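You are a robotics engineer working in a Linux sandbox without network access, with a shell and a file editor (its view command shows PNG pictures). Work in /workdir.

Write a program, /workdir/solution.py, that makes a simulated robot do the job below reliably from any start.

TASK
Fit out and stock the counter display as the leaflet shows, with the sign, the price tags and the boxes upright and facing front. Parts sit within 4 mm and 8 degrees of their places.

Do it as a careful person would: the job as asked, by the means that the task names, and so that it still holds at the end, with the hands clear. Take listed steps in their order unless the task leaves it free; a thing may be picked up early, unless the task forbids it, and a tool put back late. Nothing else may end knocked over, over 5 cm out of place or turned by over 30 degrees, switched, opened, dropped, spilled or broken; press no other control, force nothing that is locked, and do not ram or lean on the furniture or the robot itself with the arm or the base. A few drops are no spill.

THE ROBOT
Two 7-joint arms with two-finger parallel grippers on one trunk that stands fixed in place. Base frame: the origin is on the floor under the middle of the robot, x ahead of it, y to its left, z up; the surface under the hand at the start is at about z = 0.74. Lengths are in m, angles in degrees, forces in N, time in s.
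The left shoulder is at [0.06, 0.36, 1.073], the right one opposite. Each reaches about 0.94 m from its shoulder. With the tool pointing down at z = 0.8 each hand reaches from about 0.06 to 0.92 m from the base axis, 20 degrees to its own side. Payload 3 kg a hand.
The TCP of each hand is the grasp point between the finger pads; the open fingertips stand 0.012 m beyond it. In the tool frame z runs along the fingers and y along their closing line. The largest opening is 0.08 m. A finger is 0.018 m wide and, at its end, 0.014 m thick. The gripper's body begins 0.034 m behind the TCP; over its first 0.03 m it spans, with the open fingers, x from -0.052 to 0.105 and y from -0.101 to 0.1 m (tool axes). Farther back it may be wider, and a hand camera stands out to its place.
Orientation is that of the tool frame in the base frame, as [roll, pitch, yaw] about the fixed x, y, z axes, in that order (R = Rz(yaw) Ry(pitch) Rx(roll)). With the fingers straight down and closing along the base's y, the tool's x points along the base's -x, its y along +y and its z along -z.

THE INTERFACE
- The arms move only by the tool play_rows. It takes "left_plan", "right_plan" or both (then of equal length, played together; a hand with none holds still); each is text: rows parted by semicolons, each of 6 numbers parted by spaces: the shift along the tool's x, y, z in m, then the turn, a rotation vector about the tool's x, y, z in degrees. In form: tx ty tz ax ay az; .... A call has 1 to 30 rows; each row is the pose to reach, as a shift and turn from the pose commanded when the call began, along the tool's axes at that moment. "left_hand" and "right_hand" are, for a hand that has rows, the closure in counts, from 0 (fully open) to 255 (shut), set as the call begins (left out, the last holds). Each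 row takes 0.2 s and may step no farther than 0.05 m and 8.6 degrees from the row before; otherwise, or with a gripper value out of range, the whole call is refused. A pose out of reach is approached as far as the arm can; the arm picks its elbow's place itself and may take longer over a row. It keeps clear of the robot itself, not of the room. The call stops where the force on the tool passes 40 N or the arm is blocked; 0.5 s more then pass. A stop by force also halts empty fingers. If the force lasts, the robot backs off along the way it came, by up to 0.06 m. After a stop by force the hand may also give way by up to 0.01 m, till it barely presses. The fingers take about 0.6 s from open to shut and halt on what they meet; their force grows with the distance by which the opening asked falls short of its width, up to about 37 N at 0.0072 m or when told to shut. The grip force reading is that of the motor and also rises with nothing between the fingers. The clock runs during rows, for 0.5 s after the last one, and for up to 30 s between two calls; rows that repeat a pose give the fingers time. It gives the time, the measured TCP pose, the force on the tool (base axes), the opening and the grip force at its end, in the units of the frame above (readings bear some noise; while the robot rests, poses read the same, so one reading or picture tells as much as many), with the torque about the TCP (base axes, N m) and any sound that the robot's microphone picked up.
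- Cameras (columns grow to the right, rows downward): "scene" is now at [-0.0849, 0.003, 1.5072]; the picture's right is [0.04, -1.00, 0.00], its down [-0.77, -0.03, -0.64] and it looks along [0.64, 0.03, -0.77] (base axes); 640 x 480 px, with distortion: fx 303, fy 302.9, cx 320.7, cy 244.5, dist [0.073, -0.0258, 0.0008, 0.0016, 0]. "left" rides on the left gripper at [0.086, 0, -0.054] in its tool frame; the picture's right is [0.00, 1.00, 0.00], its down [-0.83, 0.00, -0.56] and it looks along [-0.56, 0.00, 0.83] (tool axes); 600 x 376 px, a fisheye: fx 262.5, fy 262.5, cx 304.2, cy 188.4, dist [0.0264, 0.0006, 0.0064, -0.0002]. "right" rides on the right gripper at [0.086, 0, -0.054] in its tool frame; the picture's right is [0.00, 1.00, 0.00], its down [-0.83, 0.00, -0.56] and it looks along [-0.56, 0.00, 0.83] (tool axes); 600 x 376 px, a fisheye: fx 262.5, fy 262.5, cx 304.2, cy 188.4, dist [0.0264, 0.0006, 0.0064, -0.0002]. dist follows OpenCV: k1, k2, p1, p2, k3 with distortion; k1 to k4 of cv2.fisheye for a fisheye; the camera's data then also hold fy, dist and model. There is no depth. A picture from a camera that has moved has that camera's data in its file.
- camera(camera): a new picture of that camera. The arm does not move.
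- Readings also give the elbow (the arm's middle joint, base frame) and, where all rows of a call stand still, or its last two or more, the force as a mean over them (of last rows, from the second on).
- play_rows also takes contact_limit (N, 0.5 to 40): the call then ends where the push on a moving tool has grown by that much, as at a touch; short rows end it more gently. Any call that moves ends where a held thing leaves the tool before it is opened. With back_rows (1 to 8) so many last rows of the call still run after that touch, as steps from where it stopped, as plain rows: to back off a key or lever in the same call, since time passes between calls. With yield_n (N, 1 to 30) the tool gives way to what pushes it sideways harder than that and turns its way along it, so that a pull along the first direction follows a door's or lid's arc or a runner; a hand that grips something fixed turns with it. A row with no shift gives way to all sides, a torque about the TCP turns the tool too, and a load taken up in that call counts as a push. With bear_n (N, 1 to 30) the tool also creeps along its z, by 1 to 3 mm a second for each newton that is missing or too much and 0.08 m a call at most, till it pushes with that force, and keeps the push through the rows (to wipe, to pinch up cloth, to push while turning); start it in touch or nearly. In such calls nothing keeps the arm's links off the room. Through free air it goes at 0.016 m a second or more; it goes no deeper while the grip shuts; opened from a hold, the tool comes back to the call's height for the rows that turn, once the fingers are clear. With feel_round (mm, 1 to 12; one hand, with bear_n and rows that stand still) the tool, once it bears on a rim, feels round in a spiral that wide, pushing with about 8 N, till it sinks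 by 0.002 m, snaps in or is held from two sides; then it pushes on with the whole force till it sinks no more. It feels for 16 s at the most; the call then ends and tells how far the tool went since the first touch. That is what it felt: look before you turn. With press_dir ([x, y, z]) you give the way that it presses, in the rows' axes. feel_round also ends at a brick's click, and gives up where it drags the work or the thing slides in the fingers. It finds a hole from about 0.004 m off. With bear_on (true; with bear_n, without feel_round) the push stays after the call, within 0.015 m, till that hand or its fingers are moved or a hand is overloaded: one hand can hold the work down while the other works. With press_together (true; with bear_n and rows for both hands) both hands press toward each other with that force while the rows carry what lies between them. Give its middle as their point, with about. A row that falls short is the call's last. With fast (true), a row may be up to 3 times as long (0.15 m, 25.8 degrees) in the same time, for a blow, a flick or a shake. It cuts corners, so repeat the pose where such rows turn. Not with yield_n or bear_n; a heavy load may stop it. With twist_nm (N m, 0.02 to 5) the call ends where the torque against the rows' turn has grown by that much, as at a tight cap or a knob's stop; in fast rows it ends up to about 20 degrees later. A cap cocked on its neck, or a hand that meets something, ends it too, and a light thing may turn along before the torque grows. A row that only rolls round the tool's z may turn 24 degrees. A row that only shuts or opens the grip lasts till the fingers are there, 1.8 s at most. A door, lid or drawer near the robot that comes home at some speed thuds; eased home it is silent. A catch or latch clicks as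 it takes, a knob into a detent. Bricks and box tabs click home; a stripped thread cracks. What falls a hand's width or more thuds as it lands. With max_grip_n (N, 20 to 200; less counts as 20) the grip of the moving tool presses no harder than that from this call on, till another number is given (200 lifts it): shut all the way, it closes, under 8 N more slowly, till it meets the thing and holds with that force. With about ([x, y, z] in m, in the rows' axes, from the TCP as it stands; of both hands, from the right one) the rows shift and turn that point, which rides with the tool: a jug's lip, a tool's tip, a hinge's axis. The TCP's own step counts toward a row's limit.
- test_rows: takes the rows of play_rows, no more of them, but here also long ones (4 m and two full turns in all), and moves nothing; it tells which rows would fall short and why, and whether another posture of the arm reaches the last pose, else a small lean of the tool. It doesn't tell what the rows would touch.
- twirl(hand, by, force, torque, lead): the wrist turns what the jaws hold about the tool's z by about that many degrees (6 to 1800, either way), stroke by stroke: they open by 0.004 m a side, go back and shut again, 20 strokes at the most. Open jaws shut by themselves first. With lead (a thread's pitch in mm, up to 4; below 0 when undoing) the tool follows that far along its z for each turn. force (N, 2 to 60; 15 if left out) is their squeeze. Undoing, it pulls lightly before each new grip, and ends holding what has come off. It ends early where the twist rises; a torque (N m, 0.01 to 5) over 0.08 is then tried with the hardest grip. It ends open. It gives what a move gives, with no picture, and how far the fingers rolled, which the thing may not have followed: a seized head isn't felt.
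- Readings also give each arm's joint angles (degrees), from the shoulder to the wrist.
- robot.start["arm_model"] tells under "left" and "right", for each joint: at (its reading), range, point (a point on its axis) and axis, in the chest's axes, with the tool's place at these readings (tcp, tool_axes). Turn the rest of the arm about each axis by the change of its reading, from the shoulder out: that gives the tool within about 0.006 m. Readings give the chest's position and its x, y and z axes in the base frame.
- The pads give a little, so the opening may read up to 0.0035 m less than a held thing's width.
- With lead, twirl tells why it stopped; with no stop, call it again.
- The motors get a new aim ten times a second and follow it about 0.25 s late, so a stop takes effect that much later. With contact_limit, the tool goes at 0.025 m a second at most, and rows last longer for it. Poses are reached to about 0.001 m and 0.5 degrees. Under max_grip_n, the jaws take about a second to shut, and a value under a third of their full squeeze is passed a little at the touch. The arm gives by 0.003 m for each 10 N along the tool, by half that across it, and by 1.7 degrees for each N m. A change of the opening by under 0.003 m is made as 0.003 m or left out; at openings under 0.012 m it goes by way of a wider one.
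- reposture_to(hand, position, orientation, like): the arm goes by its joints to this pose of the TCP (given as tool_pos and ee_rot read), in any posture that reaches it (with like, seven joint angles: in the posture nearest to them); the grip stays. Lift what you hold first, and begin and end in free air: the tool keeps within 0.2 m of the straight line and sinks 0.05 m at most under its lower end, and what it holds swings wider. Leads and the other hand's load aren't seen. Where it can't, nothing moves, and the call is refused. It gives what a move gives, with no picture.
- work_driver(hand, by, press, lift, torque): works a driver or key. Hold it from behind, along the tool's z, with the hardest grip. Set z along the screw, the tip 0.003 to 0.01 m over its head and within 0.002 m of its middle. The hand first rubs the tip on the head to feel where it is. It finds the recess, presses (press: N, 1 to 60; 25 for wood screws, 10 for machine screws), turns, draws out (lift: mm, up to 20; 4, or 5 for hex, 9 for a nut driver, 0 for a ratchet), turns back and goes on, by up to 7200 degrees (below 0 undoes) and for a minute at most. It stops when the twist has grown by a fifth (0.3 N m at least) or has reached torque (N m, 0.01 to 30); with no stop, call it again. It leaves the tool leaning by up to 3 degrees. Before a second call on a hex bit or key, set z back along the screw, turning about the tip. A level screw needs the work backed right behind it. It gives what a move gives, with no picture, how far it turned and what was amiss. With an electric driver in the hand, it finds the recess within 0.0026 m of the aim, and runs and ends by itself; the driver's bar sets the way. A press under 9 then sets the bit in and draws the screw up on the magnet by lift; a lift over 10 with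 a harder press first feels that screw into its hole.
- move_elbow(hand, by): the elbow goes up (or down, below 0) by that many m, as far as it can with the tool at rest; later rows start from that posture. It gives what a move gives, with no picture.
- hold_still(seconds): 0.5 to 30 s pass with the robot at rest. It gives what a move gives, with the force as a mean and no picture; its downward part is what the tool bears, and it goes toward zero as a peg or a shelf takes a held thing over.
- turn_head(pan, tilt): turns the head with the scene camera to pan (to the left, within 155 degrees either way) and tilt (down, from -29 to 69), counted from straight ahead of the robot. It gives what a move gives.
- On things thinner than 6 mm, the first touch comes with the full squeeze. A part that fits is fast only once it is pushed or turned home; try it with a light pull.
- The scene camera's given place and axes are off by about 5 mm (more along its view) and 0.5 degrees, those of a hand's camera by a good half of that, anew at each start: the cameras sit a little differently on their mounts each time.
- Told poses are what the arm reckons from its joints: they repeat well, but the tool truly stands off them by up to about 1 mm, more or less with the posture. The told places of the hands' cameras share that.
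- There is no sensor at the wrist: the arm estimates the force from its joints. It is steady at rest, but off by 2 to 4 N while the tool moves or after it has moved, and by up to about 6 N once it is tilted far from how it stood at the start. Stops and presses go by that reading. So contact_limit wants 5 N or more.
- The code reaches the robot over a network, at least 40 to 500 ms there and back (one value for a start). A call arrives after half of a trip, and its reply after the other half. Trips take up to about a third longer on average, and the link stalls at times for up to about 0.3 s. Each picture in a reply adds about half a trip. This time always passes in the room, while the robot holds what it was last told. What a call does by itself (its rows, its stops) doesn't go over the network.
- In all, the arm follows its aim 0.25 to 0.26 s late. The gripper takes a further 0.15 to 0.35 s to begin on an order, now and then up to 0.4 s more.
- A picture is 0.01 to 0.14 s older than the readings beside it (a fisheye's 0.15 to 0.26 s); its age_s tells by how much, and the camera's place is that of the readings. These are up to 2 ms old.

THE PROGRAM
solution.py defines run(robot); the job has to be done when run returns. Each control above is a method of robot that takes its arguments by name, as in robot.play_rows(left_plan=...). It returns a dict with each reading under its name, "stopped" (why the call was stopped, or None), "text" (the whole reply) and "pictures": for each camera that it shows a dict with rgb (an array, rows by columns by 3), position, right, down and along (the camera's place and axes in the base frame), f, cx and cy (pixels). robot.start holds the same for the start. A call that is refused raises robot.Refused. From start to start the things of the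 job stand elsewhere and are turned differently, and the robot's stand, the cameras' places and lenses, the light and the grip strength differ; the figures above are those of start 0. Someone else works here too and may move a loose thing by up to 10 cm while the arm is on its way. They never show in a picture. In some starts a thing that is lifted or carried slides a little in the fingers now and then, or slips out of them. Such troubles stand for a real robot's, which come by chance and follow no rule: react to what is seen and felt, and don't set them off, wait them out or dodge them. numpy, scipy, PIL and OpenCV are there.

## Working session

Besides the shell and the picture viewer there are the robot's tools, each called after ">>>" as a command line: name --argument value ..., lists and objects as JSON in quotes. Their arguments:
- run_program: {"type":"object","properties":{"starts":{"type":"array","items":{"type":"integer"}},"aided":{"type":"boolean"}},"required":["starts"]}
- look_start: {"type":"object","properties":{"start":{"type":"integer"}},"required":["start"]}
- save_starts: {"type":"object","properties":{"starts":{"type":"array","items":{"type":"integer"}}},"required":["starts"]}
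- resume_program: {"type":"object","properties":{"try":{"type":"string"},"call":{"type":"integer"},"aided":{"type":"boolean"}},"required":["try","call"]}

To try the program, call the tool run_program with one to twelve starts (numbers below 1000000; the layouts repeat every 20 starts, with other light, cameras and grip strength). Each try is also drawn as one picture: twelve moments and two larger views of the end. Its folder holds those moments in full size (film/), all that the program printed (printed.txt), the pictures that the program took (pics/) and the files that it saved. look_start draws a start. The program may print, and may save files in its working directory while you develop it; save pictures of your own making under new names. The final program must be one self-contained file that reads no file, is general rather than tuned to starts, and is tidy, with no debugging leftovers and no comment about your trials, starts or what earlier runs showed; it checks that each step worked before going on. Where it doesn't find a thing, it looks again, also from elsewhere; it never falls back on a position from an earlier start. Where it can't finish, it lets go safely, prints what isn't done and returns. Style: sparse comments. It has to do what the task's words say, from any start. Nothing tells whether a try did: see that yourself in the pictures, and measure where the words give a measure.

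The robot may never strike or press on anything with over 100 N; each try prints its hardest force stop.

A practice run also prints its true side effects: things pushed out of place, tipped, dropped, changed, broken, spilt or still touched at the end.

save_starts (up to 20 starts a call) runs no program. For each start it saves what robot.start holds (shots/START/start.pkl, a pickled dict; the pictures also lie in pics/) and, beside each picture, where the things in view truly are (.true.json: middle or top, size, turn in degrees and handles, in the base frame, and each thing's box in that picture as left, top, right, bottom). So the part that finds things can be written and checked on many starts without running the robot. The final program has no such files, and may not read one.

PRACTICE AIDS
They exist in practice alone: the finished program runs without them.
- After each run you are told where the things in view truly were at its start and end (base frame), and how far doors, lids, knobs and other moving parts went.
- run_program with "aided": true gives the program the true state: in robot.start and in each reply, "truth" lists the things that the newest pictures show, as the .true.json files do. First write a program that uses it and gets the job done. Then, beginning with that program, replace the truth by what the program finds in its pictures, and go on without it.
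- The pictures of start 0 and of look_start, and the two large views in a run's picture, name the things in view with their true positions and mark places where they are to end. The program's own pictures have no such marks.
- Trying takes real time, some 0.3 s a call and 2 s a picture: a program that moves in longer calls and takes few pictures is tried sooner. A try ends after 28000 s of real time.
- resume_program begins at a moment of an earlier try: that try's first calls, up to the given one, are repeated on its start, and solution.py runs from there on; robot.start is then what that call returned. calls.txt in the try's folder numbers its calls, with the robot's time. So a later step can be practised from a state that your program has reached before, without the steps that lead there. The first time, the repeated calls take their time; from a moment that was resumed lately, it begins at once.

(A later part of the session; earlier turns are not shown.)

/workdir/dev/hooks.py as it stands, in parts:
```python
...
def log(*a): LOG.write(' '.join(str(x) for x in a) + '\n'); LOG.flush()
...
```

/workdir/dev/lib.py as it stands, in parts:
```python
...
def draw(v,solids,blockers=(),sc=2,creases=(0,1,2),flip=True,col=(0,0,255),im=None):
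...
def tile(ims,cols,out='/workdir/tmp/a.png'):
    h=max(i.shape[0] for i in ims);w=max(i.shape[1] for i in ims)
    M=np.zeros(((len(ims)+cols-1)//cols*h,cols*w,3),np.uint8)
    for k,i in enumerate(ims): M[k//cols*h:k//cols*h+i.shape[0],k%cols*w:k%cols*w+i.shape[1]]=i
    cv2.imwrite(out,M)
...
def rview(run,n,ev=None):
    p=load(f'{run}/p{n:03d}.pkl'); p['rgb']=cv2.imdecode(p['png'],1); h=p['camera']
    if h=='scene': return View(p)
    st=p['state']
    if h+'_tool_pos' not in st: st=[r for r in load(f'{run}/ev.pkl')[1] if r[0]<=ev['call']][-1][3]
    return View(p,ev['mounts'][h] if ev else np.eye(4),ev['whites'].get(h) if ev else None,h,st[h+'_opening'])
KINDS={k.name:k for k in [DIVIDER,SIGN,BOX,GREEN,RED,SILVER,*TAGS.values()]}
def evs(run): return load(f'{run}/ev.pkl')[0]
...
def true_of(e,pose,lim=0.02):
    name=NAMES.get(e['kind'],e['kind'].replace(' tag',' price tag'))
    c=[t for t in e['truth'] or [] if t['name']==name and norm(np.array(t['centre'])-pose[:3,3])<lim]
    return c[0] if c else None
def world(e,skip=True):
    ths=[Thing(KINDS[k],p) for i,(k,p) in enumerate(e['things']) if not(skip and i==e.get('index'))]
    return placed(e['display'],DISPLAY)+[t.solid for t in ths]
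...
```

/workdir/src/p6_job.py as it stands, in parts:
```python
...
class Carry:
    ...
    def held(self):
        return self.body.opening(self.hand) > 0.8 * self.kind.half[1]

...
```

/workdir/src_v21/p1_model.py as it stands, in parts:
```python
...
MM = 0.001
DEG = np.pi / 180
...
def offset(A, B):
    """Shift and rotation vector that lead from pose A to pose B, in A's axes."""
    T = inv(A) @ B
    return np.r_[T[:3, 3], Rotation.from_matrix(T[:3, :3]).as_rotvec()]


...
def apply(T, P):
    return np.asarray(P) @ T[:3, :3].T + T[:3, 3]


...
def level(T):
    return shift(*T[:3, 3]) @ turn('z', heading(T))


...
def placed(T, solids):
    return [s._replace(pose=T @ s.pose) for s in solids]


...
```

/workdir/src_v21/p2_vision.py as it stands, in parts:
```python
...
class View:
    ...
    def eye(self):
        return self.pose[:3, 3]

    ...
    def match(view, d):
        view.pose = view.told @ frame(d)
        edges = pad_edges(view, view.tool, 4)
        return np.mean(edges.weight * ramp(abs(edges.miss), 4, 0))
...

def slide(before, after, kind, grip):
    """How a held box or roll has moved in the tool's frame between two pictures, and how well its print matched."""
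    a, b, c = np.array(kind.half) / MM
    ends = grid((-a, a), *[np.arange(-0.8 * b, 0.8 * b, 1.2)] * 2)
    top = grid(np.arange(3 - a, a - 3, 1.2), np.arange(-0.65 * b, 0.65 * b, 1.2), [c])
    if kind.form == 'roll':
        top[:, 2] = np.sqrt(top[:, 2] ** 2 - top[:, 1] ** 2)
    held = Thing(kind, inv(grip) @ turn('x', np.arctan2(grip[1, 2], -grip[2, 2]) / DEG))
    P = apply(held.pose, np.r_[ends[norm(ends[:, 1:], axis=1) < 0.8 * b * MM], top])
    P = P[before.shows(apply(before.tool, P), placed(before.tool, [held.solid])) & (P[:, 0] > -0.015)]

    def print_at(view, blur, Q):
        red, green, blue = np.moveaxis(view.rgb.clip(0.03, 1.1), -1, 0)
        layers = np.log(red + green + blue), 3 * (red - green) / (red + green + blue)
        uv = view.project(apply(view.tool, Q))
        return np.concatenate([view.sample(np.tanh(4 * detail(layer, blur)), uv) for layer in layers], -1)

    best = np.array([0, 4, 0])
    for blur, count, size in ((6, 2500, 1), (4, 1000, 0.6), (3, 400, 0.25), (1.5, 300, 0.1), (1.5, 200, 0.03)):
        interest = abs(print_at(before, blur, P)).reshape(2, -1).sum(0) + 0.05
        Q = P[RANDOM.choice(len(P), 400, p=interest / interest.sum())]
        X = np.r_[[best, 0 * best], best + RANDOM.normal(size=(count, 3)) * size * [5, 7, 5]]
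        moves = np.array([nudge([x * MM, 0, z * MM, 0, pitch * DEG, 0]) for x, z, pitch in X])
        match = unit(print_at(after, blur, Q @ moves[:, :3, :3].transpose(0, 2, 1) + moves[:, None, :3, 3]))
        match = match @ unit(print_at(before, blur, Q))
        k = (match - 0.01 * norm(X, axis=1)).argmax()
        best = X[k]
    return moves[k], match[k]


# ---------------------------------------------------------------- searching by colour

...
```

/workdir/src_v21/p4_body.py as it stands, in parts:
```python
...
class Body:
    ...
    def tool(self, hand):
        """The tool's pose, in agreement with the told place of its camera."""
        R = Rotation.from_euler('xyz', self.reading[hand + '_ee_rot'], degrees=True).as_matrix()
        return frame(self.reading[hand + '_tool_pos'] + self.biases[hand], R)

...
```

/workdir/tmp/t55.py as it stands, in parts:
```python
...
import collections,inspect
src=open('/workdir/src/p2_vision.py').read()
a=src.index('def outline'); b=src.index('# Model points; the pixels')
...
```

```bash
cd /workdir; cat src/p4_body.py src/p5_room.py
```

```text
# ---------------------------------------------------------------- moving and looking

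class Setback(Exception):
    """A step went wrong; another attempt may still succeed."""


def twist(T):
    """The tool's turn about the vertical, in degrees from DOWN."""
    M = T @ DOWN
    return np.arctan2(M[1, 0] - M[0, 1], M[0, 0] + M[1, 1]) / DEG


def paced(path, stride, swing=7 * DEG):
    """Poses along a path, a stride or a swing apart at most, easing in and out."""
    steps = [offset(A, B) for A, B in zip(path, path[1:])]
    effort = np.cumsum([0] + [max(norm(d[:3]) / stride, norm(d[3:]) / swing) + 1e-9 for d in steps])
    if effort[-1] > 3 and stride > 0.01:
        shares = np.r_[0.3, 0.7, np.ones(int(np.ceil(effort[-1])) - 2), 0.7, 0.3]
    else:
        shares = np.ones(int(np.ceil(effort[-1])))
    marks = np.interp(np.cumsum(shares) / shares.sum() * effort[-1], effort, np.arange(len(path)))
    return [path[k] @ nudge(steps[k] * (m - k)) for m, k in zip(marks, np.minimum(marks.astype(int), len(steps) - 1))]


class Body:
    """The robot's controls in terms of poses."""

    def __init__(self, robot):
        self.robot, self.reading = robot, robot.start
        self.arms = {hand: Arm(robot.start, hand) for hand in HANDS}
        self.mounts = {hand: np.eye(4) for hand in HANDS}
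        self.biases = {hand: np.zeros(3) for hand in HANDS}
        self.whites = {}
        self.lenses = {hand: View(robot.start['pictures'][hand], hand=hand, opening=OPEN) for hand in HANDS}

    def call(self, control, **arguments):
        try:
            self.reading = {**self.reading, **getattr(self.robot, control)(**arguments)}
        except self.robot.Refused as refusal:
            raise Setback(f'{control} was refused ({refusal})')
        return self.reading

    def tool(self, hand):
        """The tool's pose, in agreement with the told place of its camera."""
        R = Rotation.from_euler('xyz', self.reading[hand + '_ee_rot'], degrees=True).as_matrix()
        return frame(self.reading[hand + '_tool_pos'] + self.biases[hand], R)

    def opening(self, hand):
        return self.reading[hand + '_opening']

    def look(self, camera):
        picture = self.call('camera', camera=camera)['pictures'][camera]
        if camera == 'scene':
            return View(picture)
        view = View(picture, self.mounts[camera], self.whites.get(camera), camera, self.opening(camera))
        self.biases[camera] += 0.4 * (view.tool - self.tool(camera))[:3, 3].clip(-1.5 * MM, 1.5 * MM)
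        return view

    def play(self, hand, poses, opening=None, rest=2, **options):
        """Goes through the poses and rests; tells why the move was stopped, or None."""
        poses = list(poses) + [poses[-1]] * rest
        if opening is not None:
            options[hand + '_hand'] = int(round(255 * np.clip(1 - opening / OPEN, 0, 1)))
        for chunk in np.array_split(poses, int(np.ceil(len(poses) / 22))):
            rows = [offset(self.tool(hand), T) / [1, 1, 1, DEG, DEG, DEG] for T in chunk]
            options[hand + '_plan'] = '; '.join(' '.join(f'{x:.5f}' for x in row) for row in rows)
            if self.call('play_rows', **options)['stopped']:
                return self.reading['stopped']
            if differ(self.tool(hand), chunk[-1], 15, 5):
                return f'the {hand} arm fell short'
        return None

    def follow(self, hand, path, stride):
        stopped = self.play(hand, paced(path, stride))
        if stopped:
            raise Setback(stopped)

    def line(self, hand, *poses, stride=0.01):
        self.follow(hand, [self.tool(hand), *poses], stride)

    def settle(self, hand, pose):
        for _ in range(3):
            if not differ(self.tool(hand), pose, 0.35, 0.2):
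                break
            self.line(hand, pose)

    def feel(self, hand, pose, limit, stride=2.5 * MM):
        """Creeps toward pose until a touch; tells how far short it stopped."""
        self.play(hand, paced([self.tool(hand), pose], stride), rest=1, contact_limit=limit)
        return norm(self.tool(hand)[:3, 3] - pose[:3, 3])

    def grip(self, hand, opening):
        self.play(hand, [self.tool(hand)], opening, rest=5)

    def reaches(self, hand, pose):
        return self.arms[hand].strain(pose[None])[0] < RULED_OUT

    def route(self, hand, goal, obstacles, load):
        """A path to goal by way of the joints, no higher than the obstacles ask."""
        arm, start, best = self.arms[hand], self.tool(hand), None
        for height in (0, 0.9, 0.95, 1.0, 1.05, 1.1, 1.15, 1.2):
            ups = [raised(T, max(height - T[2, 3], 0)) for T in (start, goal)]
            stops = arm.solve(np.array([start, blend(start, ups[0], 0.5), *ups, blend(goal, ups[1], 0.5), goal]))[0]
            q = np.concatenate([np.linspace(a, b, int(abs(b - a).max() / (2 * DEG)) + 2) for a, b in zip(stops, stops[1:])])
            path = arm.forward(q)[0]
            gap = clearance(path, hand_solids(self.opening(hand)), obstacles)
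            if load:
                gap = np.minimum(gap, clearance(path @ load.pose, [load._replace(pose=np.eye(4))], obstacles))
            gone = np.cumsum(np.r_[0, norm(np.diff(path[:, :3, 3], axis=0), axis=1)])
            wanted = np.minimum(np.minimum(gap[0] + 0.15 * gone, gap[-1] + 0.15 * (gone[-1] - gone)), 0.025)
            lack = (wanted - gap).max()
            if best is None or lack < best[0] - 1 * MM:
                best = lack, [start, *path[1:-1], goal], gap.min() - min(gap[0], gap[-1], 0)
            if lack < 2 * MM:
                break
        if best[2] < -1 * MM:
            raise Setback('there is no free way')
        return best[1]

    def travel(self, hand, goal, obstacles, load=None):
        """Moves through free air, holding load (a solid in the tool's frame) if there is one."""
        self.follow(hand, self.route(hand, goal, obstacles, load), 0.042)

    def untwist(self, hand):
        """Brings a drifted elbow back up; call it in free air."""
        if abs(self.reading[hand + '_joint angles'][2]) > 25:
            like = self.arms[hand].solve(self.tool(hand)[None])[0][0] / DEG
            with suppress(Setback):
                self.call('reposture_to', hand=hand, position=list(self.reading[hand + '_tool_pos']),
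                          orientation=list(self.reading[hand + '_ee_rot']), like=like.tolist())
                self.call('hold_still', seconds=1)  # the arm still sways, and pictures lag behind

    def vantages(self, hand, centre, points, distance, yaw, asides, obstacles, shun):
        """Tool poses from which the camera sees the points, preferably not from the eye shun, as (cost, pose)."""
        poses, costs = [], []
        for dyaw, lean, slant, aside, far in product([0, 180] + both([25, 50, 90, 135]), (0, 15, -15, -30),
                                                     (23, 35), asides, (1, 1.3)):
            T = turn('z', yaw + dyaw) @ turn('y', lean) @ DOWN
            ray = unit(np.array([-np.sin(slant * DEG), aside, np.cos(slant * DEG)]))
            poses.append(shift(*centre) @ T @ shift(*(-far * distance * ray - CAMERA[:3, 3])))
            costs.append(abs(dyaw) / 60 + abs(lean) / 20 + (slant - 23) / 20 + 3 * (far - 1) + 0.5 * asides.index(aside))
        poses = np.array(poses)
        costs = costs + self.arms[hand].strain(poses) + tightness(clearance(poses, hand_solids(OPEN), obstacles), 50, 20)
        if shun is not None:
            costs += 6 * ramp(norm((poses @ CAMERA)[:, :3, 3] - shun, axis=1), 0.12, 0.04)
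        lens, found = self.lenses[hand], []
        for k in np.argsort(costs)[:40]:
            if costs[k] < min([RULED_OUT] + [cost for cost, _ in found]):
                lens.pose = poses[k] @ CAMERA
                found.append((costs[k] + 10 * (1 - lens.shows(points, obstacles).mean()), poses[k]))
        return found


# ---------------------------------------------------------------- what is where

PARK = {'left': shift(0.32, 0.62, 1.15) @ DOWN, 'right': shift(0.32, -0.62, 1.15) @ DOWN}
FURNITURE = [block(0, 2000, -1500, 1500, 700, 748), block(1040, 2000, -1500, 1500, 700, 2000)]
RASTER = grid((400, 680), (0, 250, -250, 500, -500), [TABLE / MM + 30])
GROUPS = ((RED,), (GREEN,), (SILVER,), (BOX,), (SIGN, DIVIDER, *TAGS.values()))


def rim_points(thing):
    a, b, c = np.array(thing.kind.half) / MM
    return apply(thing.pose, grid(np.linspace(-a, a, 5), both([b + 1]), [12 if thing.kind.form == 'roll' else c + 1]))


def overlap(a, b):
    return clearance(a.pose[None], [Solid(np.eye(4), np.array(a.kind.half) * [0.9, 0.6, 0.6])], [b.solid])[0] < 0


class Room:
    """What is known of the things on the table, and the ways to find out more."""

    def __init__(self, body, kit):
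        self.body, self.kit = body, kit
        self.display, self.fixtures, self.rack, self.things = None, list(FURNITURE), [], []
        self.dropped = {}
        self.steady = False  # whether the display has been doubted and found in its place

    def obstacles(self, but=None):
        display = [] if self.display is None else placed(self.display, DISPLAY)
        rack = self.rack if but and but.toppled else []
        return self.fixtures + display + rack + [t.solid for t in self.things if t is not but]

    def blockers(self, thing):
        return self.obstacles(thing) + (holder(thing) if thing.kind.form == 'plate' and not thing.toppled else [])

    def missing(self, kind):
        return self.kit.count(kind) - sum(t.kind == kind for t in self.things)

    def on_display(self, pose):
        return (abs(apply(inv(self.display), pose[:3, 3]))[:2] < BASE[0].half[:2]).all()

    def park(self, hand):
        if differ(self.body.tool(hand), PARK[hand], 20, 10):
            self.body.travel(hand, PARK[hand], self.obstacles())
            self.body.untwist(hand)

    def go(self, hand, pose):
        self.park(other(hand))
        self.body.travel(hand, pose, self.obstacles())

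    def overviews(self):
        """Pictures of the table from the head, with the hands out of the way."""
        for pan in (0, 25, -25):
            for hand in HANDS:
                self.park(hand)
            self.body.call('turn_head', pan=pan, tilt=50)
            yield self.body.look('scene')

    def look_at(self, centre, points, distance, hands=HANDS, yaw=0, asides=(0,), shun=None):
        body = self.body
        choices = [(cost + 2 * norm(centre - body.arms[hand].points[0]), hand, pose) for hand in hands
                   for cost, pose in body.vantages(hand, centre, points, distance, yaw, asides, self.obstacles(), shun)]
        if not choices:
            raise Setback('there is no place to look from')
        _, hand, pose = min(choices, key=lambda c: c[0])
        self.go(hand, pose)
        body.untwist(hand)
        if body.opening(hand) < OPEN - 4 * MM:
            body.grip(hand, OPEN)
        return body.look(hand)

    def look_closely(self, thing, hands, yaw, shun=None):
        """A picture of one thing from above and, unless it is a roll, a little from its front."""
        front = np.sign((turn('z', yaw) @ DOWN)[:3, 1] @ thing.pose[:3, 1]) or 1
        asides = {'plate': (0.4, -0.4), 'box': (0.5, -0.5), 'roll': (0, 0.3, -0.3)}[thing.kind.form]
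        top = raised(thing.pose, thing.kind.half[2] * 0.7)[:3, 3]
        distance = 0.155 + 0.7 * thing.kind.half[0]
        return self.look_at(top, rim_points(thing), distance, hands, yaw, [a * front for a in asides], shun)

    def survey(self):
        scene = next(self.overviews())
        for _, pose in spot_leaflet(scene)[:1]:
            self.fixtures += placed(pose, [LEAFLET._replace(half=LEAFLET.half + 0.015)])
        for kind in (SIGN, DIVIDER, BOX, SILVER, RED, GREEN):
            self.things += self.glimpse(scene, kind)[:self.missing(kind)]
        self.find_display(scene)
        for kinds in GROUPS:
            rough = [t for t in self.things if t.kind in kinds]
            if rough:
                centre = np.median([t.pose[:3, 3] for t in rough], 0) - np.array([0.03, 0, 0.02]) * (SIGN in kinds)
                points = np.concatenate([rim_points(t) for t in rough])
                view = self.look_at(centre, np.r_[[centre], points[norm(points - centre, axis=1) < 0.3]], 0.33)
                self.things = [t for t in self.things if t not in rough]
                for kind in kinds:
                    self.detect(view, kind, centre, 0.28)
        dev('survey', self)  #DEV
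        for kinds in GROUPS[::-1]:
            clues = [t.pose[:3, 3] for t in self.things if t.kind in kinds]
            for kind in kinds:
                while self.missing(kind) and self.search(kind, clues and [np.mean(clues, 0)]):
                    pass
        self.rack = [s for t in self.things if t.kind.form == 'plate' for s in holder(t)]

    def find_display(self, *scenes):
        """Measures the display, and with it the hand cameras; what stands on it moves along with it."""
        known = [] if self.display is None else [self.display]
        riders = [(t, inv(pose) @ t.pose) for pose in known for t in self.things if self.on_display(t.pose)]
        points = grid((-220, -110, 0, 110, 220), (-150, 0, 150), [120])

        def assume(pose):
            self.display = pose
            for thing, seat in riders:
                thing.pose = pose @ seat

        spotted = (pose for scene in chain(scenes, self.overviews()) for _, pose in spot_display(scene)[:2])
        for rough in chain(known, spotted):
            assume(rough)
            views = [self.look_at(apply(rough, (0, 0, 0.05)), apply(rough, points), 0.31, [hand], side * yaw)
                     for hand, side in zip(HANDS, (1, -1)) for yaw in (20, -45, -110)]
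            if not any(rough is pose for pose in known):
                for _, pose in spot_display(views[1], rough)[:1]:
                    assume(pose)
            fit, mounts = calibrate(views, self.display, [t.solid for t in self.things])
            dev('calibrated', self, fit)  #DEV
            self.steady = fit.support > 0.35 and any(not differ(pose, fit.pose, 3, 1) for pose in known)
            if fit.support > 0.5:
                assume(fit.pose)
                self.body.mounts = mounts
                self.body.whites = {h: np.median([v.white for v in views if v.hand == h], 0) for h in HANDS}
            if fit.support > 0.5 or self.steady:
                return
        raise Setback('the display was not found')

    def glimpse(self, scene, kind):
        """Rough places of things of this kind that aren't known yet."""
        found = [Thing(kind, pose) for _, pose in spot(scene, kind, (0.55, 0, footing(kind)), 0.8, 4 * MM)]
        return [t for t in found if not any(known.kind == kind and overlap(t, known) for known in self.things)]

    def detect(self, view, kind, centre, extent):
        """Adds the missing things of this kind that the picture shows; tells whether there were any."""
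        found, before = [], len(self.things)
        for score, pose in spot(view, kind, (*centre[:2], footing(kind)), extent, 2 * MM):
            thing = Thing(kind, pose)
            fit = fit_thing([view], thing, self.blockers(thing), spread(10, 10, 0.3, 0, 0, 5))
            in_sight = view.shows(rim_points(thing), self.obstacles()).mean() > 0.45
            if in_sight and fit.support > max(0.55, 0.22 / score) and fit.count > 15:
                away = fit.pose[0, 1 if kind.form == 'plate' else 0] > 0
                found.append((score * fit.support, Thing(kind, fit.pose @ turn('z', 0 if away else 180))))
        for _, thing in sorted(found, key=lambda f: -f[0]):
            if self.missing(kind) and not any(overlap(thing, known) for known in self.things):
                self.things.append(thing)
        return len(self.things) > before

    def scan(self, kind, centre, yaw):
        with suppress(Setback):
            view = self.look_at(centre, centre + grid((-100, 0, 100), (-100, 0, 100), [40]), 0.3, yaw=yaw)
            dev('note', self, 'scan', kind.name, str(centre.round(2)))  #DEV
            return self.detect(view, kind, centre, 0.28)
        return False

    def hunt(self, kind, origin):
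        """Looks from three sides for a plate that fell from origin, however it lies; tells whether it turned up."""
        ceiling = TABLE + (0.13 if self.on_display(origin) else 0.03)
        centre, first = np.r_[origin[:2, 3], (TABLE + ceiling) / 2], RANDOM.uniform(-20, 20)
        points = centre + grid((-60, 0, 60), (-60, 0, 60), [20])
        views = [self.look_at(centre, points, 0.24, yaw=first + yaw) for yaw in (0, 100, -100)]
        things = [Thing(kind, pose) for pose in spot_fallen(views, kind, origin, ceiling)]
        starts = shift(z=-8 * MM), shift(z=-18 * MM)
        fits = [refit(views, thing, self.blockers(thing), spread(5, 5, 5, 8, 5, 5), starts) for thing in things]
        fit = max(enumerate(fits), key=lambda f: f[1].support + 0.3 * f[1].ends - 0.01 * f[0])[1]
        thing = Thing(kind, fit.pose)
        dev('hunt', self, views[0], thing, fit)  #DEV
        if not thing.toppled and any(self.detect(view, kind, centre, 0.1) for view in views):
            return True
        if kind in TAGS.values() and thing.toppled:
            upside_down = any(faces_backward(view, thing, self.blockers(thing)) for view in views)
        else:
            upside_down = thing.pose[2, 2] < 0
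        thing.pose = thing.pose @ turn('x', 180 * upside_down)
        known = any(t.kind == kind and overlap(t, thing) for t in self.things)
        if fit.support > 0.7 and fit.ends > 0.55 and fit.count > 60 and not known:
            self.things.append(thing)
        return thing in self.things

    def search(self, kind, clues=()):
        """Looks from one place after another for a missing thing; tells whether it turned up."""
        with suppress(Setback):
            if kind in self.dropped and self.hunt(kind, self.dropped[kind]):
                return True
        glimpses = (t.pose[:3, 3] for scene in self.overviews() for t in self.glimpse(scene, kind)[:2])
        spots = chain(product(clues, (60, -60, 0)), ((centre, 0) for centre in chain(glimpses, RASTER)))
        return any(self.scan(kind, centre, yaw) for centre, yaw in spots)

    def recover(self, thing, last_seen):
        self.things.remove(thing)
        if thing.kind.form == 'plate':
            self.dropped[thing.kind] = last_seen
        self.search(thing.kind, [np.r_[last_seen[:2, 3], footing(thing.kind)]])

    def orient(self, box, views, yaw):
        """Finds out by its stripe which way a box lies, looking from other sides if need be."""
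        ways, blockers = list(product((0, 90, -90, 180), (0, 180))), self.blockers(box)
        poses = [box.pose @ turn('z', flip) @ turn('x', roll) for roll, flip in ways]
        while True:
            scores = [sum(stripe_seen(view, pose, blockers) for view in views) for pose in poses]
            best = np.argmax(scores)
            if scores[best] > 0 or len(views) > 3:
                break
            views.append(self.look_at(box.pose[:3, 3], apply(poses[best], STRIPE), 0.23, HANDS, yaw, (0.5, -0.5), views[-1].eye))
        dev('note', self, 'ORIENT', str(ways[best]), fmt(scores, 0)) if best or len(views) > 2 else 0  #DEV
        box.overturned, flip = ways[best]
        box.pose = box.pose @ turn('z', flip)

    def remeasure(self, thing, views):
        """Fits a thing that may have been pushed aside, or may rest on something with one end or one edge."""
        kind, blockers = thing.kind, self.blockers(thing)
        flat = Thing(kind, raised(level(thing.pose), kind.half[2] - abs(thing.pose[2, :3]) @ kind.half))
        skews = [shift(x * MM) for x in (-6, 6)] + [shift(y=y * MM) @ turn('z', a) for y in (-8, 8) for a in (-4, 0, 4)]
        fit = refit(views, thing if thing.toppled else flat, blockers, spread(6, 6, 0.5, 0, 0.3, 4), skews)
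        if fit.support >= 0.8:
            return fit
        tips = [tipped(kind, end, degrees) for end in (-1, 1) for degrees in (4, 8, 13, 19)]
        if kind == BOX:
            tips += [shift(x * MM, y * MM, 7 * MM) @ turn('x', roll)
                     for x, y, roll in product((-8, 0, 8), (-7, 0, 7), (-27, -12, 12, 27, 45))]
        raked = refit(views, flat, blockers, spread(6, 6, 3, 6 if kind == BOX else 2 * (kind.form == 'plate'), 3, 4), tips)
        return raked if raked.support > fit.support + 0.12 and raked.pose[2, 3] > flat.pose[2, 3] - 1.5 * MM else fit

    def confirm(self, thing, hands, yaw):
        """Corrects a thing's pose by a close look, or by two where one leaves doubt; tells whether it is there."""
        views, blockers = [self.look_closely(thing, hands, yaw)], self.blockers(thing)
        least = 0.42 if thing.kind.form == 'roll' else 0.55
        fit = fit_thing(views, thing, blockers, spread(4, 4, 0.5, 0, 0.5, 3))
        dev('measure', self, views[0], thing, fit)  #DEV
        if fit.support < least + 0.15 or fit.ends < 0.5 or differ(thing.pose, fit.pose, 2.8, 3):
            views.append(self.look_closely(thing, HANDS, yaw, views[0].eye))
            fit = self.remeasure(thing, views)
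            dev('again', self, views[1], thing, fit)  #DEV
        singly = (fit_thing([view], Thing(thing.kind, fit.pose), blockers, spread(1, 1, 0.3, 0, 0, 0), (3, 2, 2)) for view in views)
        if not any(f.support > least and f.ends > 0.45 for f in chain([fit], singly)):
            self.recover(thing, thing.pose)
            return False
        thing.pose = fit.pose
        if thing.kind == BOX:
            self.orient(thing, views, yaw)
        elif 180 not in flips(thing.kind) and any(faces_backward(view, thing, blockers) for view in views):
            dev('note', self, 'BACKWARD')  #DEV
            thing.pose = thing.pose @ turn('x' if thing.toppled else 'z', 180)
        return True
```

```bash
cd /workdir; cat > tmp/t50.py <<'E'
import glob,re
for f in sorted(glob.glob('/workdir/runs/0[2-4]*/log.txt')):
    L=open(f).read().split('\n'); head=''
    for i,l in enumerate(L):
        if l and not l.startswith(' '): head=l
        m=re.match(r'  slide p\d+ #\d+ m([\d.]+) \[(\S+) (\S+) (\S+)\]',l)
        if m and float(m.group(1))>0.6 and (abs(float(m.group(2)))>1.2):
            nxt=[x for x in L[i+1:i+14] if 'off [' in x][:1]
            print(f.split('/')[-2], head[:50].ljust(50), l.strip()[6:], '|', L[i+1].split(']',1)[1].strip()[:70], '|', nxt[0].split('off')[1][:70] if nxt else '')
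E
python3 tmp/t50.py; grep -h '  slide' runs/0[2-4]*/log.txt | awk '{print substr($4,2,3)}' | sort | uniq -c
```

```text
043_start133 top box, back: l c7.3 s-89 cam-1 ln40 rl0 rel[0 0] p55 #270 m0.91 [-2.3 -1.1 0.6] | true[-2.5 2.4 -14.9] y1 t9 d[1.0 -0.2 1.5 -0.0 0.6 0.1] |  [-0.9 1.3 0.1 -0.0 -0.3 0.3] true[0.2 0.3 0.2] y-0 t0
046_start150 silver roll, top: l c3.8 s-29 cam-1 ln5 rl15 rel[- p136 #677 m0.79 [-2.1 -0.3 0.9] | true[0.6 0.4 -0.9] y-1 t63 d[-2.0 0.0 -0.0 -0.0 -0.9 -0.1] |  [0.8 -0.5 0.0 0.0 0.0 -0.1] true[-0.3 -1.0 -0.6] y-0 t60
046_start158 silver roll, front: l c3.8 s49 cam+1 ln5 rl4 rel[- p125 #596 m0.75 [-1.8 6.7 8.3] | true[-0.5 -0.4 10.3] y0 t49 d[0.2 -0.0 -13.9 -0.0 8.3 -0.0] |  [-0.9 -0.6 0.2 0.0 -0.1 -0.3] true[-0.8 -0.0 0.5] y-0 t30
      3 0.0
      1 0.1
      3 0.2
      4 0.3
     19 0.4
     39 0.5
     45 0.6
    120 0.7
    319 0.8
    938 0.9
      5 1.0
```

```bash
cd /workdir; cat > tmp/t51.py <<'E'
exec(open('/workdir/dev/lib.py').read())
run='/workdir/runs/046_start160'; E=evs(run)
ims=[]
for e in E:
    if e.get('pic') in (92,93,94) and e['what'] in ('gripped','watch'):
        v=rview(run,e['pic'],e); print(e['what'],e['pic'],e.keys())
        ims.append(draw(v,[],sc=1.5))
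tile(ims,2)
E
python3 tmp/t51.py
```

```text
gripped 92 dict_keys(['what', 'pic', 'call', 'mounts', 'whites', 'display', 'things', 'truth', 'kind', 'pose', 'index', 'grip'])
watch 93 dict_keys(['what', 'pic', 'call', 'mounts', 'whites', 'display', 'things', 'truth', 'kind', 'pose', 'index', 'grip'])
watch 94 dict_keys(['what', 'pic', 'call', 'mounts', 'whites', 'display', 'things', 'truth', 'kind', 'pose', 'index', 'grip'])
```

View /workdir/tmp/a.png

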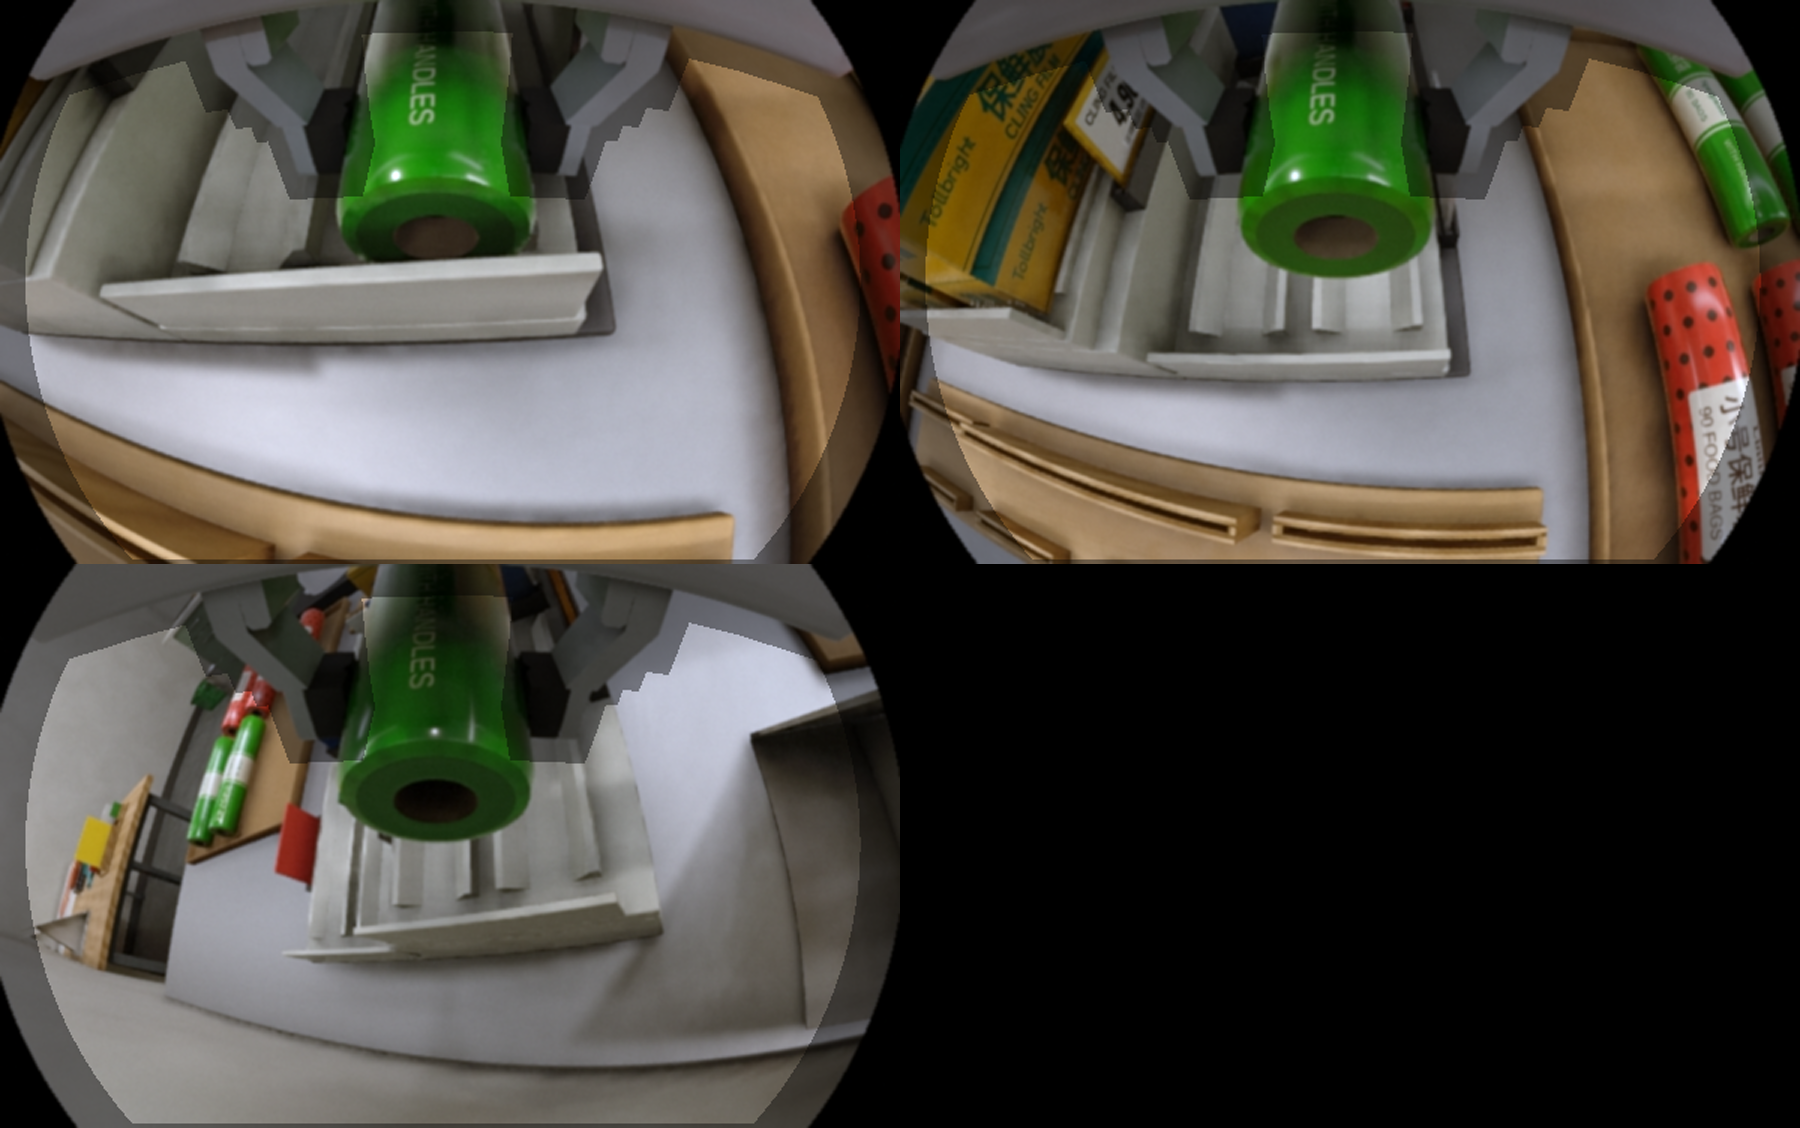

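```bash
cd /workdir; ls -d runs/* | sed 's/_start.*//' | sort | uniq -c | tr '\n' ' '; echo; for r in runs/0[2-4]*; do [ -f $r/p050.pkl ] && echo -n "$(basename $r) "; done; echo; df -h /workdir | tail -1; cat dev/hooks.py
```

```text
      1 runs/002       1 runs/003       1 runs/004       1 runs/005       1 runs/006       1 runs/007      10 runs/008       9 runs/009       1 runs/010       6 runs/011       6 runs/012       1 runs/013       4 runs/014      12 runs/015      12 runs/016       1 runs/017       1 runs/018       1 runs/019       1 runs/020       1 runs/021       1 runs/022       1 runs/023      12 runs/024       6 runs/025       3 runs/026       2 runs/027       3 runs/028      12 runs/029       1 runs/031       1 runs/032       1 runs/033       1 runs/034       1 runs/035       1 runs/036      12 runs/037       1 runs/039       1 runs/040      12 runs/041       1 runs/043       1 runs/044       1 runs/045      12 runs/046 
024_start83 024_start84 024_start85 024_start86 024_start89 024_start90 024_start91 024_start92 024_start93 024_start94 024_start98 024_start99 025_start18 025_start3 025_start7 026_start1 026_start18 026_start3 027_start1 027_start18 028_start14 028_start3 028_start7 029_start100 029_start101 029_start102 029_start103 029_start104 029_start105 029_start106 029_start107 029_start108 029_start109 029_start110 029_start111 033_start105 037_start112 037_start113 037_start114 037_start115 037_start116 037_start117 037_start118 037_start119 037_start120 037_start123 037_start127 037_start128 041_start129 041_start130 041_start131 041_start132 041_start133 041_start134 041_start135 041_start136 041_start137 041_start140 041_start143 041_start147 043_start133 046_start150 046_start151 046_start152 046_start153 046_start154 046_start155 046_start156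 046_start157 046_start158 046_start159 046_start160 046_start163 
/dev/vda        252G   14G   68G  17% /


# ================= dev hooks
import pickle, time, traceback
LOG = open('log.txt', 'w'); REC = []; STATE = {'n': 0, 'truth': None, 'pic': None, 'calls': 0}
NAMES = {'sign': 'header sign', 'divider': 'shelf divider', 'box': 'mini cling film box', 'silver roll': 'mini cling film roll', 'red roll': 'snack bag roll'}
def log(*a): LOG.write(' '.join(str(x) for x in a) + '\n'); LOG.flush()
def fmt(v, d=1): return '[' + ' '.join('%.*f' % (d, x) for x in v) + ']'
UN = np.array([MM] * 3 + [DEG] * 3)
def vs_truth(kind, pose):
    name = NAMES.get(kind.name, kind.name.replace(' tag', ' price tag'))
    c = [t for t in STATE['truth'] or [] if t['name'] == name]
    if not c: return ''
    t = min(c, key=lambda t: norm(np.array(t['centre']) - pose[:3, 3])); e = apply(inv(level(pose)), t['centre']) / MM
    if norm(e) > 130: return ''
    return 'true%s y%.0f t%s' % (fmt(e), (t['yaw'] - heading(pose) + 90) % 180 - 90, t['tilt'])
class Spy:
    def __init__(s, r): s.r = r; s.start = r.start; s.Refused = r.Refused; STATE['truth'] = r.start.get('truth')
    def __getattr__(s, name):
        f = getattr(s.r, name)
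        def call(**kw):
            STATE['calls'] += 1
            try: r = f(**kw)
            except s.r.Refused as e: log('REFUSED', name, e); raise
            if r.get('truth'): STATE['truth'] = r['truth']
            if name == 'camera':
                STATE['n'] += 1; p = dict(r['pictures'][kw['camera']]); ok, png = cv2.imencode('.png', p.pop('rgb')); p['png'] = png
                p['state'] = {k: v for k, v in {**(REC[-1][3] if REC else s.start), **r}.items() if k not in ('pictures', 'text', 'arm_model')}; p['camera'] = kw['camera']
                pickle.dump(p, open('p%03d.pkl' % STATE['n'], 'wb'))
            elif name != 'test_rows':
                h = kw.get('hand') or ('left' if 'left_plan' in kw else 'right')
                REC.append((STATE['calls'], name, {k: v for k, v in kw.items()}, {k: v for k, v in r.items() if k != 'pictures'}))
                if name not in ('play_rows', 'turn_head'): log('   #%d' % STATE['calls'], name, h, r.get(h + '_joint angles'))
                if r['stopped'] and 'contact_limit' not in kw: log('   #%d STOP' % STATE['calls'], r['stopped'][:250])
                extra = [l for l in r['text'].split('\n') if 'sound' in l.lower() or 'heard' in l.lower()]
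                if extra: log('   #%d' % STATE['calls'], extra)
            return r
        return call
EV = []
def dev(what, room, *a):
    b = room.body; n = STATE['n']; ev = dict(what=what, pic=n, call=STATE['calls'], mounts=dict(b.mounts), whites=dict(b.whites), display=room.display,
        things=[(t.kind.name, t.pose.copy()) for t in room.things], truth=STATE['truth'])
    for x in a:
        if isinstance(x, Thing): ev['kind'] = x.kind.name; ev['pose'] = x.pose.copy(); ev['index'] = room.things.index(x) if x in room.things else None
        elif isinstance(x, Fit): ev['fit'] = tuple(x)
        elif isinstance(x, np.ndarray) and x.shape == (4, 4): ev['grip'] = x.copy()
    if what == 'measure' and room.on_display(a[1].pose): what = ev['what'] = 'post'
    elif what == 'measure': what = ev['what'] = 'pre'
    EV.append(ev); pre = '  %s p%d #%d' % (what, n, STATE['calls'])
    if what == 'calibrated':
        t = [t for t in STATE['truth'] or [] if t['name'] == 'counter display']
        log(pre, '%.2f' % a[0].support, fmt(a[0].pose[:3, 3] / MM), '%.1f' % heading(a[0].pose), t and (t[0]['centre'], t[0]['yaw']))
    elif what == 'survey': log(pre, len(room.things), '; '.join(t.kind.name[:3] + vs_truth(t.kind, t.pose)[4:-3] for t in room.things))
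    elif what == 'grasp':
        g = a[1]; z = g.grip[:3, 2]; ev['grasp'] = tuple(g._replace(thing=room.things.index(g.thing))); ev['place'] = a[0].name
        log('%s: %s c%.1f s%.0f cam%+d ln%.0f rl%.0f rel%s t=%.0f' % (a[0].name, g.hand[0], g.cost, g.grip[0, 3] / MM, np.sign(g.grip[0, 0]), np.arcsin(z[0]) / DEG, np.arctan2(z[1], -z[2]) / DEG, fmt(offset(room.display @ a[0].pose, g.release)[1:3] / MM, 0), b.reading['t']))
    elif what in ('pre', 'post', 'again', 'near', 'shown', 'hunt'):
        v, t, f = a; log(pre, 'sup%.2f' % f.support, fmt(offset(t.pose, f.pose) / UN), 'e%.2f' % f.ends, vs_truth(t.kind, f.pose), *['th%.0f n%d' % (np.arctan2(f.pose[2, 1], f.pose[2, 2]) / DEG, f.count)] * bool(t.kind.form == 'plate' and (t.toppled or what in ('hunt', 'shown'))))
    elif what in ('gripped', 'watch'):
        v, t, g = a[:3]; h = v.hand; T = b.tool(h) @ inv(g)
        if what == 'gripped': STATE['g0'] = g.copy()
        log(pre, 'op%.1f' % (b.opening(h) / MM), 'F' + fmt(b.reading[h + '_ft_force']), vs_truth(t.kind, T), 'd' + fmt(offset(inv(STATE['g0']), inv(g)) / UN))
    elif what == 'slide': log(pre, 'm%.2f' % a[1], fmt((offset(np.eye(4), a[0]) / UN)[[0, 2, 4]]))
    elif what == 'sight': log(pre, 'sup%.2f/%d' % (a[0].support, a[0].count), fmt((offset(room.display, a[0].pose) / UN)[[0, 1, 2, 5]]))
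    elif what == 'down': log(pre, 'short%.1f' % (a[2] / MM), 'F' + fmt(b.reading[a[0] + '_ft_force']), (b.reading['stopped'] or '')[:30], 'q' + fmt(b.reading[a[0] + '_joint angles'], 0))
    elif what == 'note': log(pre, *[x for x in a if isinstance(x, (str, int, float))])
def final(spy):
    if not STATE['truth']: return
    spy.turn_head(pan=0, tilt=50); spy.camera(camera='scene'); TT = STATE['truth']; D = EV[-1]['display'].copy(); worst = []
    td = [t for t in TT if t['name'] == 'counter display']
    if td: D[:2, 3] = td[0]['centre'][:2]
    for p in leaflet_steps():
        name = NAMES.get(p.kind.name, p.kind.name.replace(' tag', ' price tag')); S = D @ p.pose; c = [t for t in TT if t['name'] == name]
        if p.kind == GREEN: continue
        e = min([apply(inv(S), t['centre']) / MM for t in c] or [np.full(3, 99.)], key=norm); worst.append((norm(e), p.name, fmt(e)))
    worst.sort(reverse=True); log('FINAL', sum(w[0] > 30 for w in worst), 'unseen;', '; '.join('%s %s' % w[1:] for w in [w for w in worst if w[0] < 30][:2]))
_run = run
def run(robot):
    t0 = time.time()
    try: spy = Spy(robot); _run(spy); final(spy)
    except Exception: log(traceback.format_exc()); print(traceback.format_exc()[-600:])
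    pickle.dump((EV, REC), open('ev.pkl', 'wb')); log('real %.0f s cpu %.0f' % (time.time() - t0, time.process_time()))
```

```bash
cd /workdir; cat > tmp/t52.py <<'E'
exec(open('/workdir/dev/lib.py').read())
import inspect
src=open('/workdir/src/p2_vision.py').read()
s=src[src.index('def slide('):src.index('# ---------------------------------------------------------------- searching by colour')]
s1=s.replace('def slide(before, after, kind, grip):','def slide1(before, after, kind, grip, blockers):').replace("placed(before.tool, [held.solid]))","placed(before.tool, [held.solid]) + [b._replace(half=b.half + 3 * MM) for b in blockers])")
exec(s1)
out=[]
for run in sorted(glob.glob('/workdir/runs/'+sys.argv[1])):
    if not os.path.exists(run+'/p050.pkl'): continue
    E=evs(run); g=None
    for e in E:
        if e['what']=='gripped': g=e; gv=None
        if e['what']=='shown': g=None
        if e['what']=='watch' and g and KINDS[e['kind']].form!='plate':
            k=KINDS[e['kind']]
            if gv is None: gv=rview(run,g['pic'],g)
            v=rview(run,e['pic'],e)
            m0,a=slide(gv,v,k,g['grip']); m1,b=slide1(gv,v,k,g['grip'],world(g))
            t=true_of(e,v.tool@inv(e['grip']),0.025); res=[]
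            for m in (np.eye(4),m0,m1):
                T=v.tool@m@inv(g['grip'])
                res.append(apply(inv(level(T)),t['centre'])/MM if t else np.full(3,np.nan))
            d0,d1=[(offset(np.eye(4),m)/[MM,MM,MM,DEG,DEG,DEG])[[0,2,4]] for m in (m0,m1)]
            out.append((run[-12:],e['pic'],k.name,g['grip'][0,3]/MM,a,b,d0,d1,res))
pickle.dump(out,open('/workdir/tmp/sl_%s.pkl'%sys.argv[1][:3],'wb'))
E
(time python3 tmp/t52.py '046_*') 2>&1 | tail -4 & (python3 tmp/t52.py '041_*') ; wait
```

```text
real	6m1.294s
user	5m42.107s
sys	0m21.417s
```

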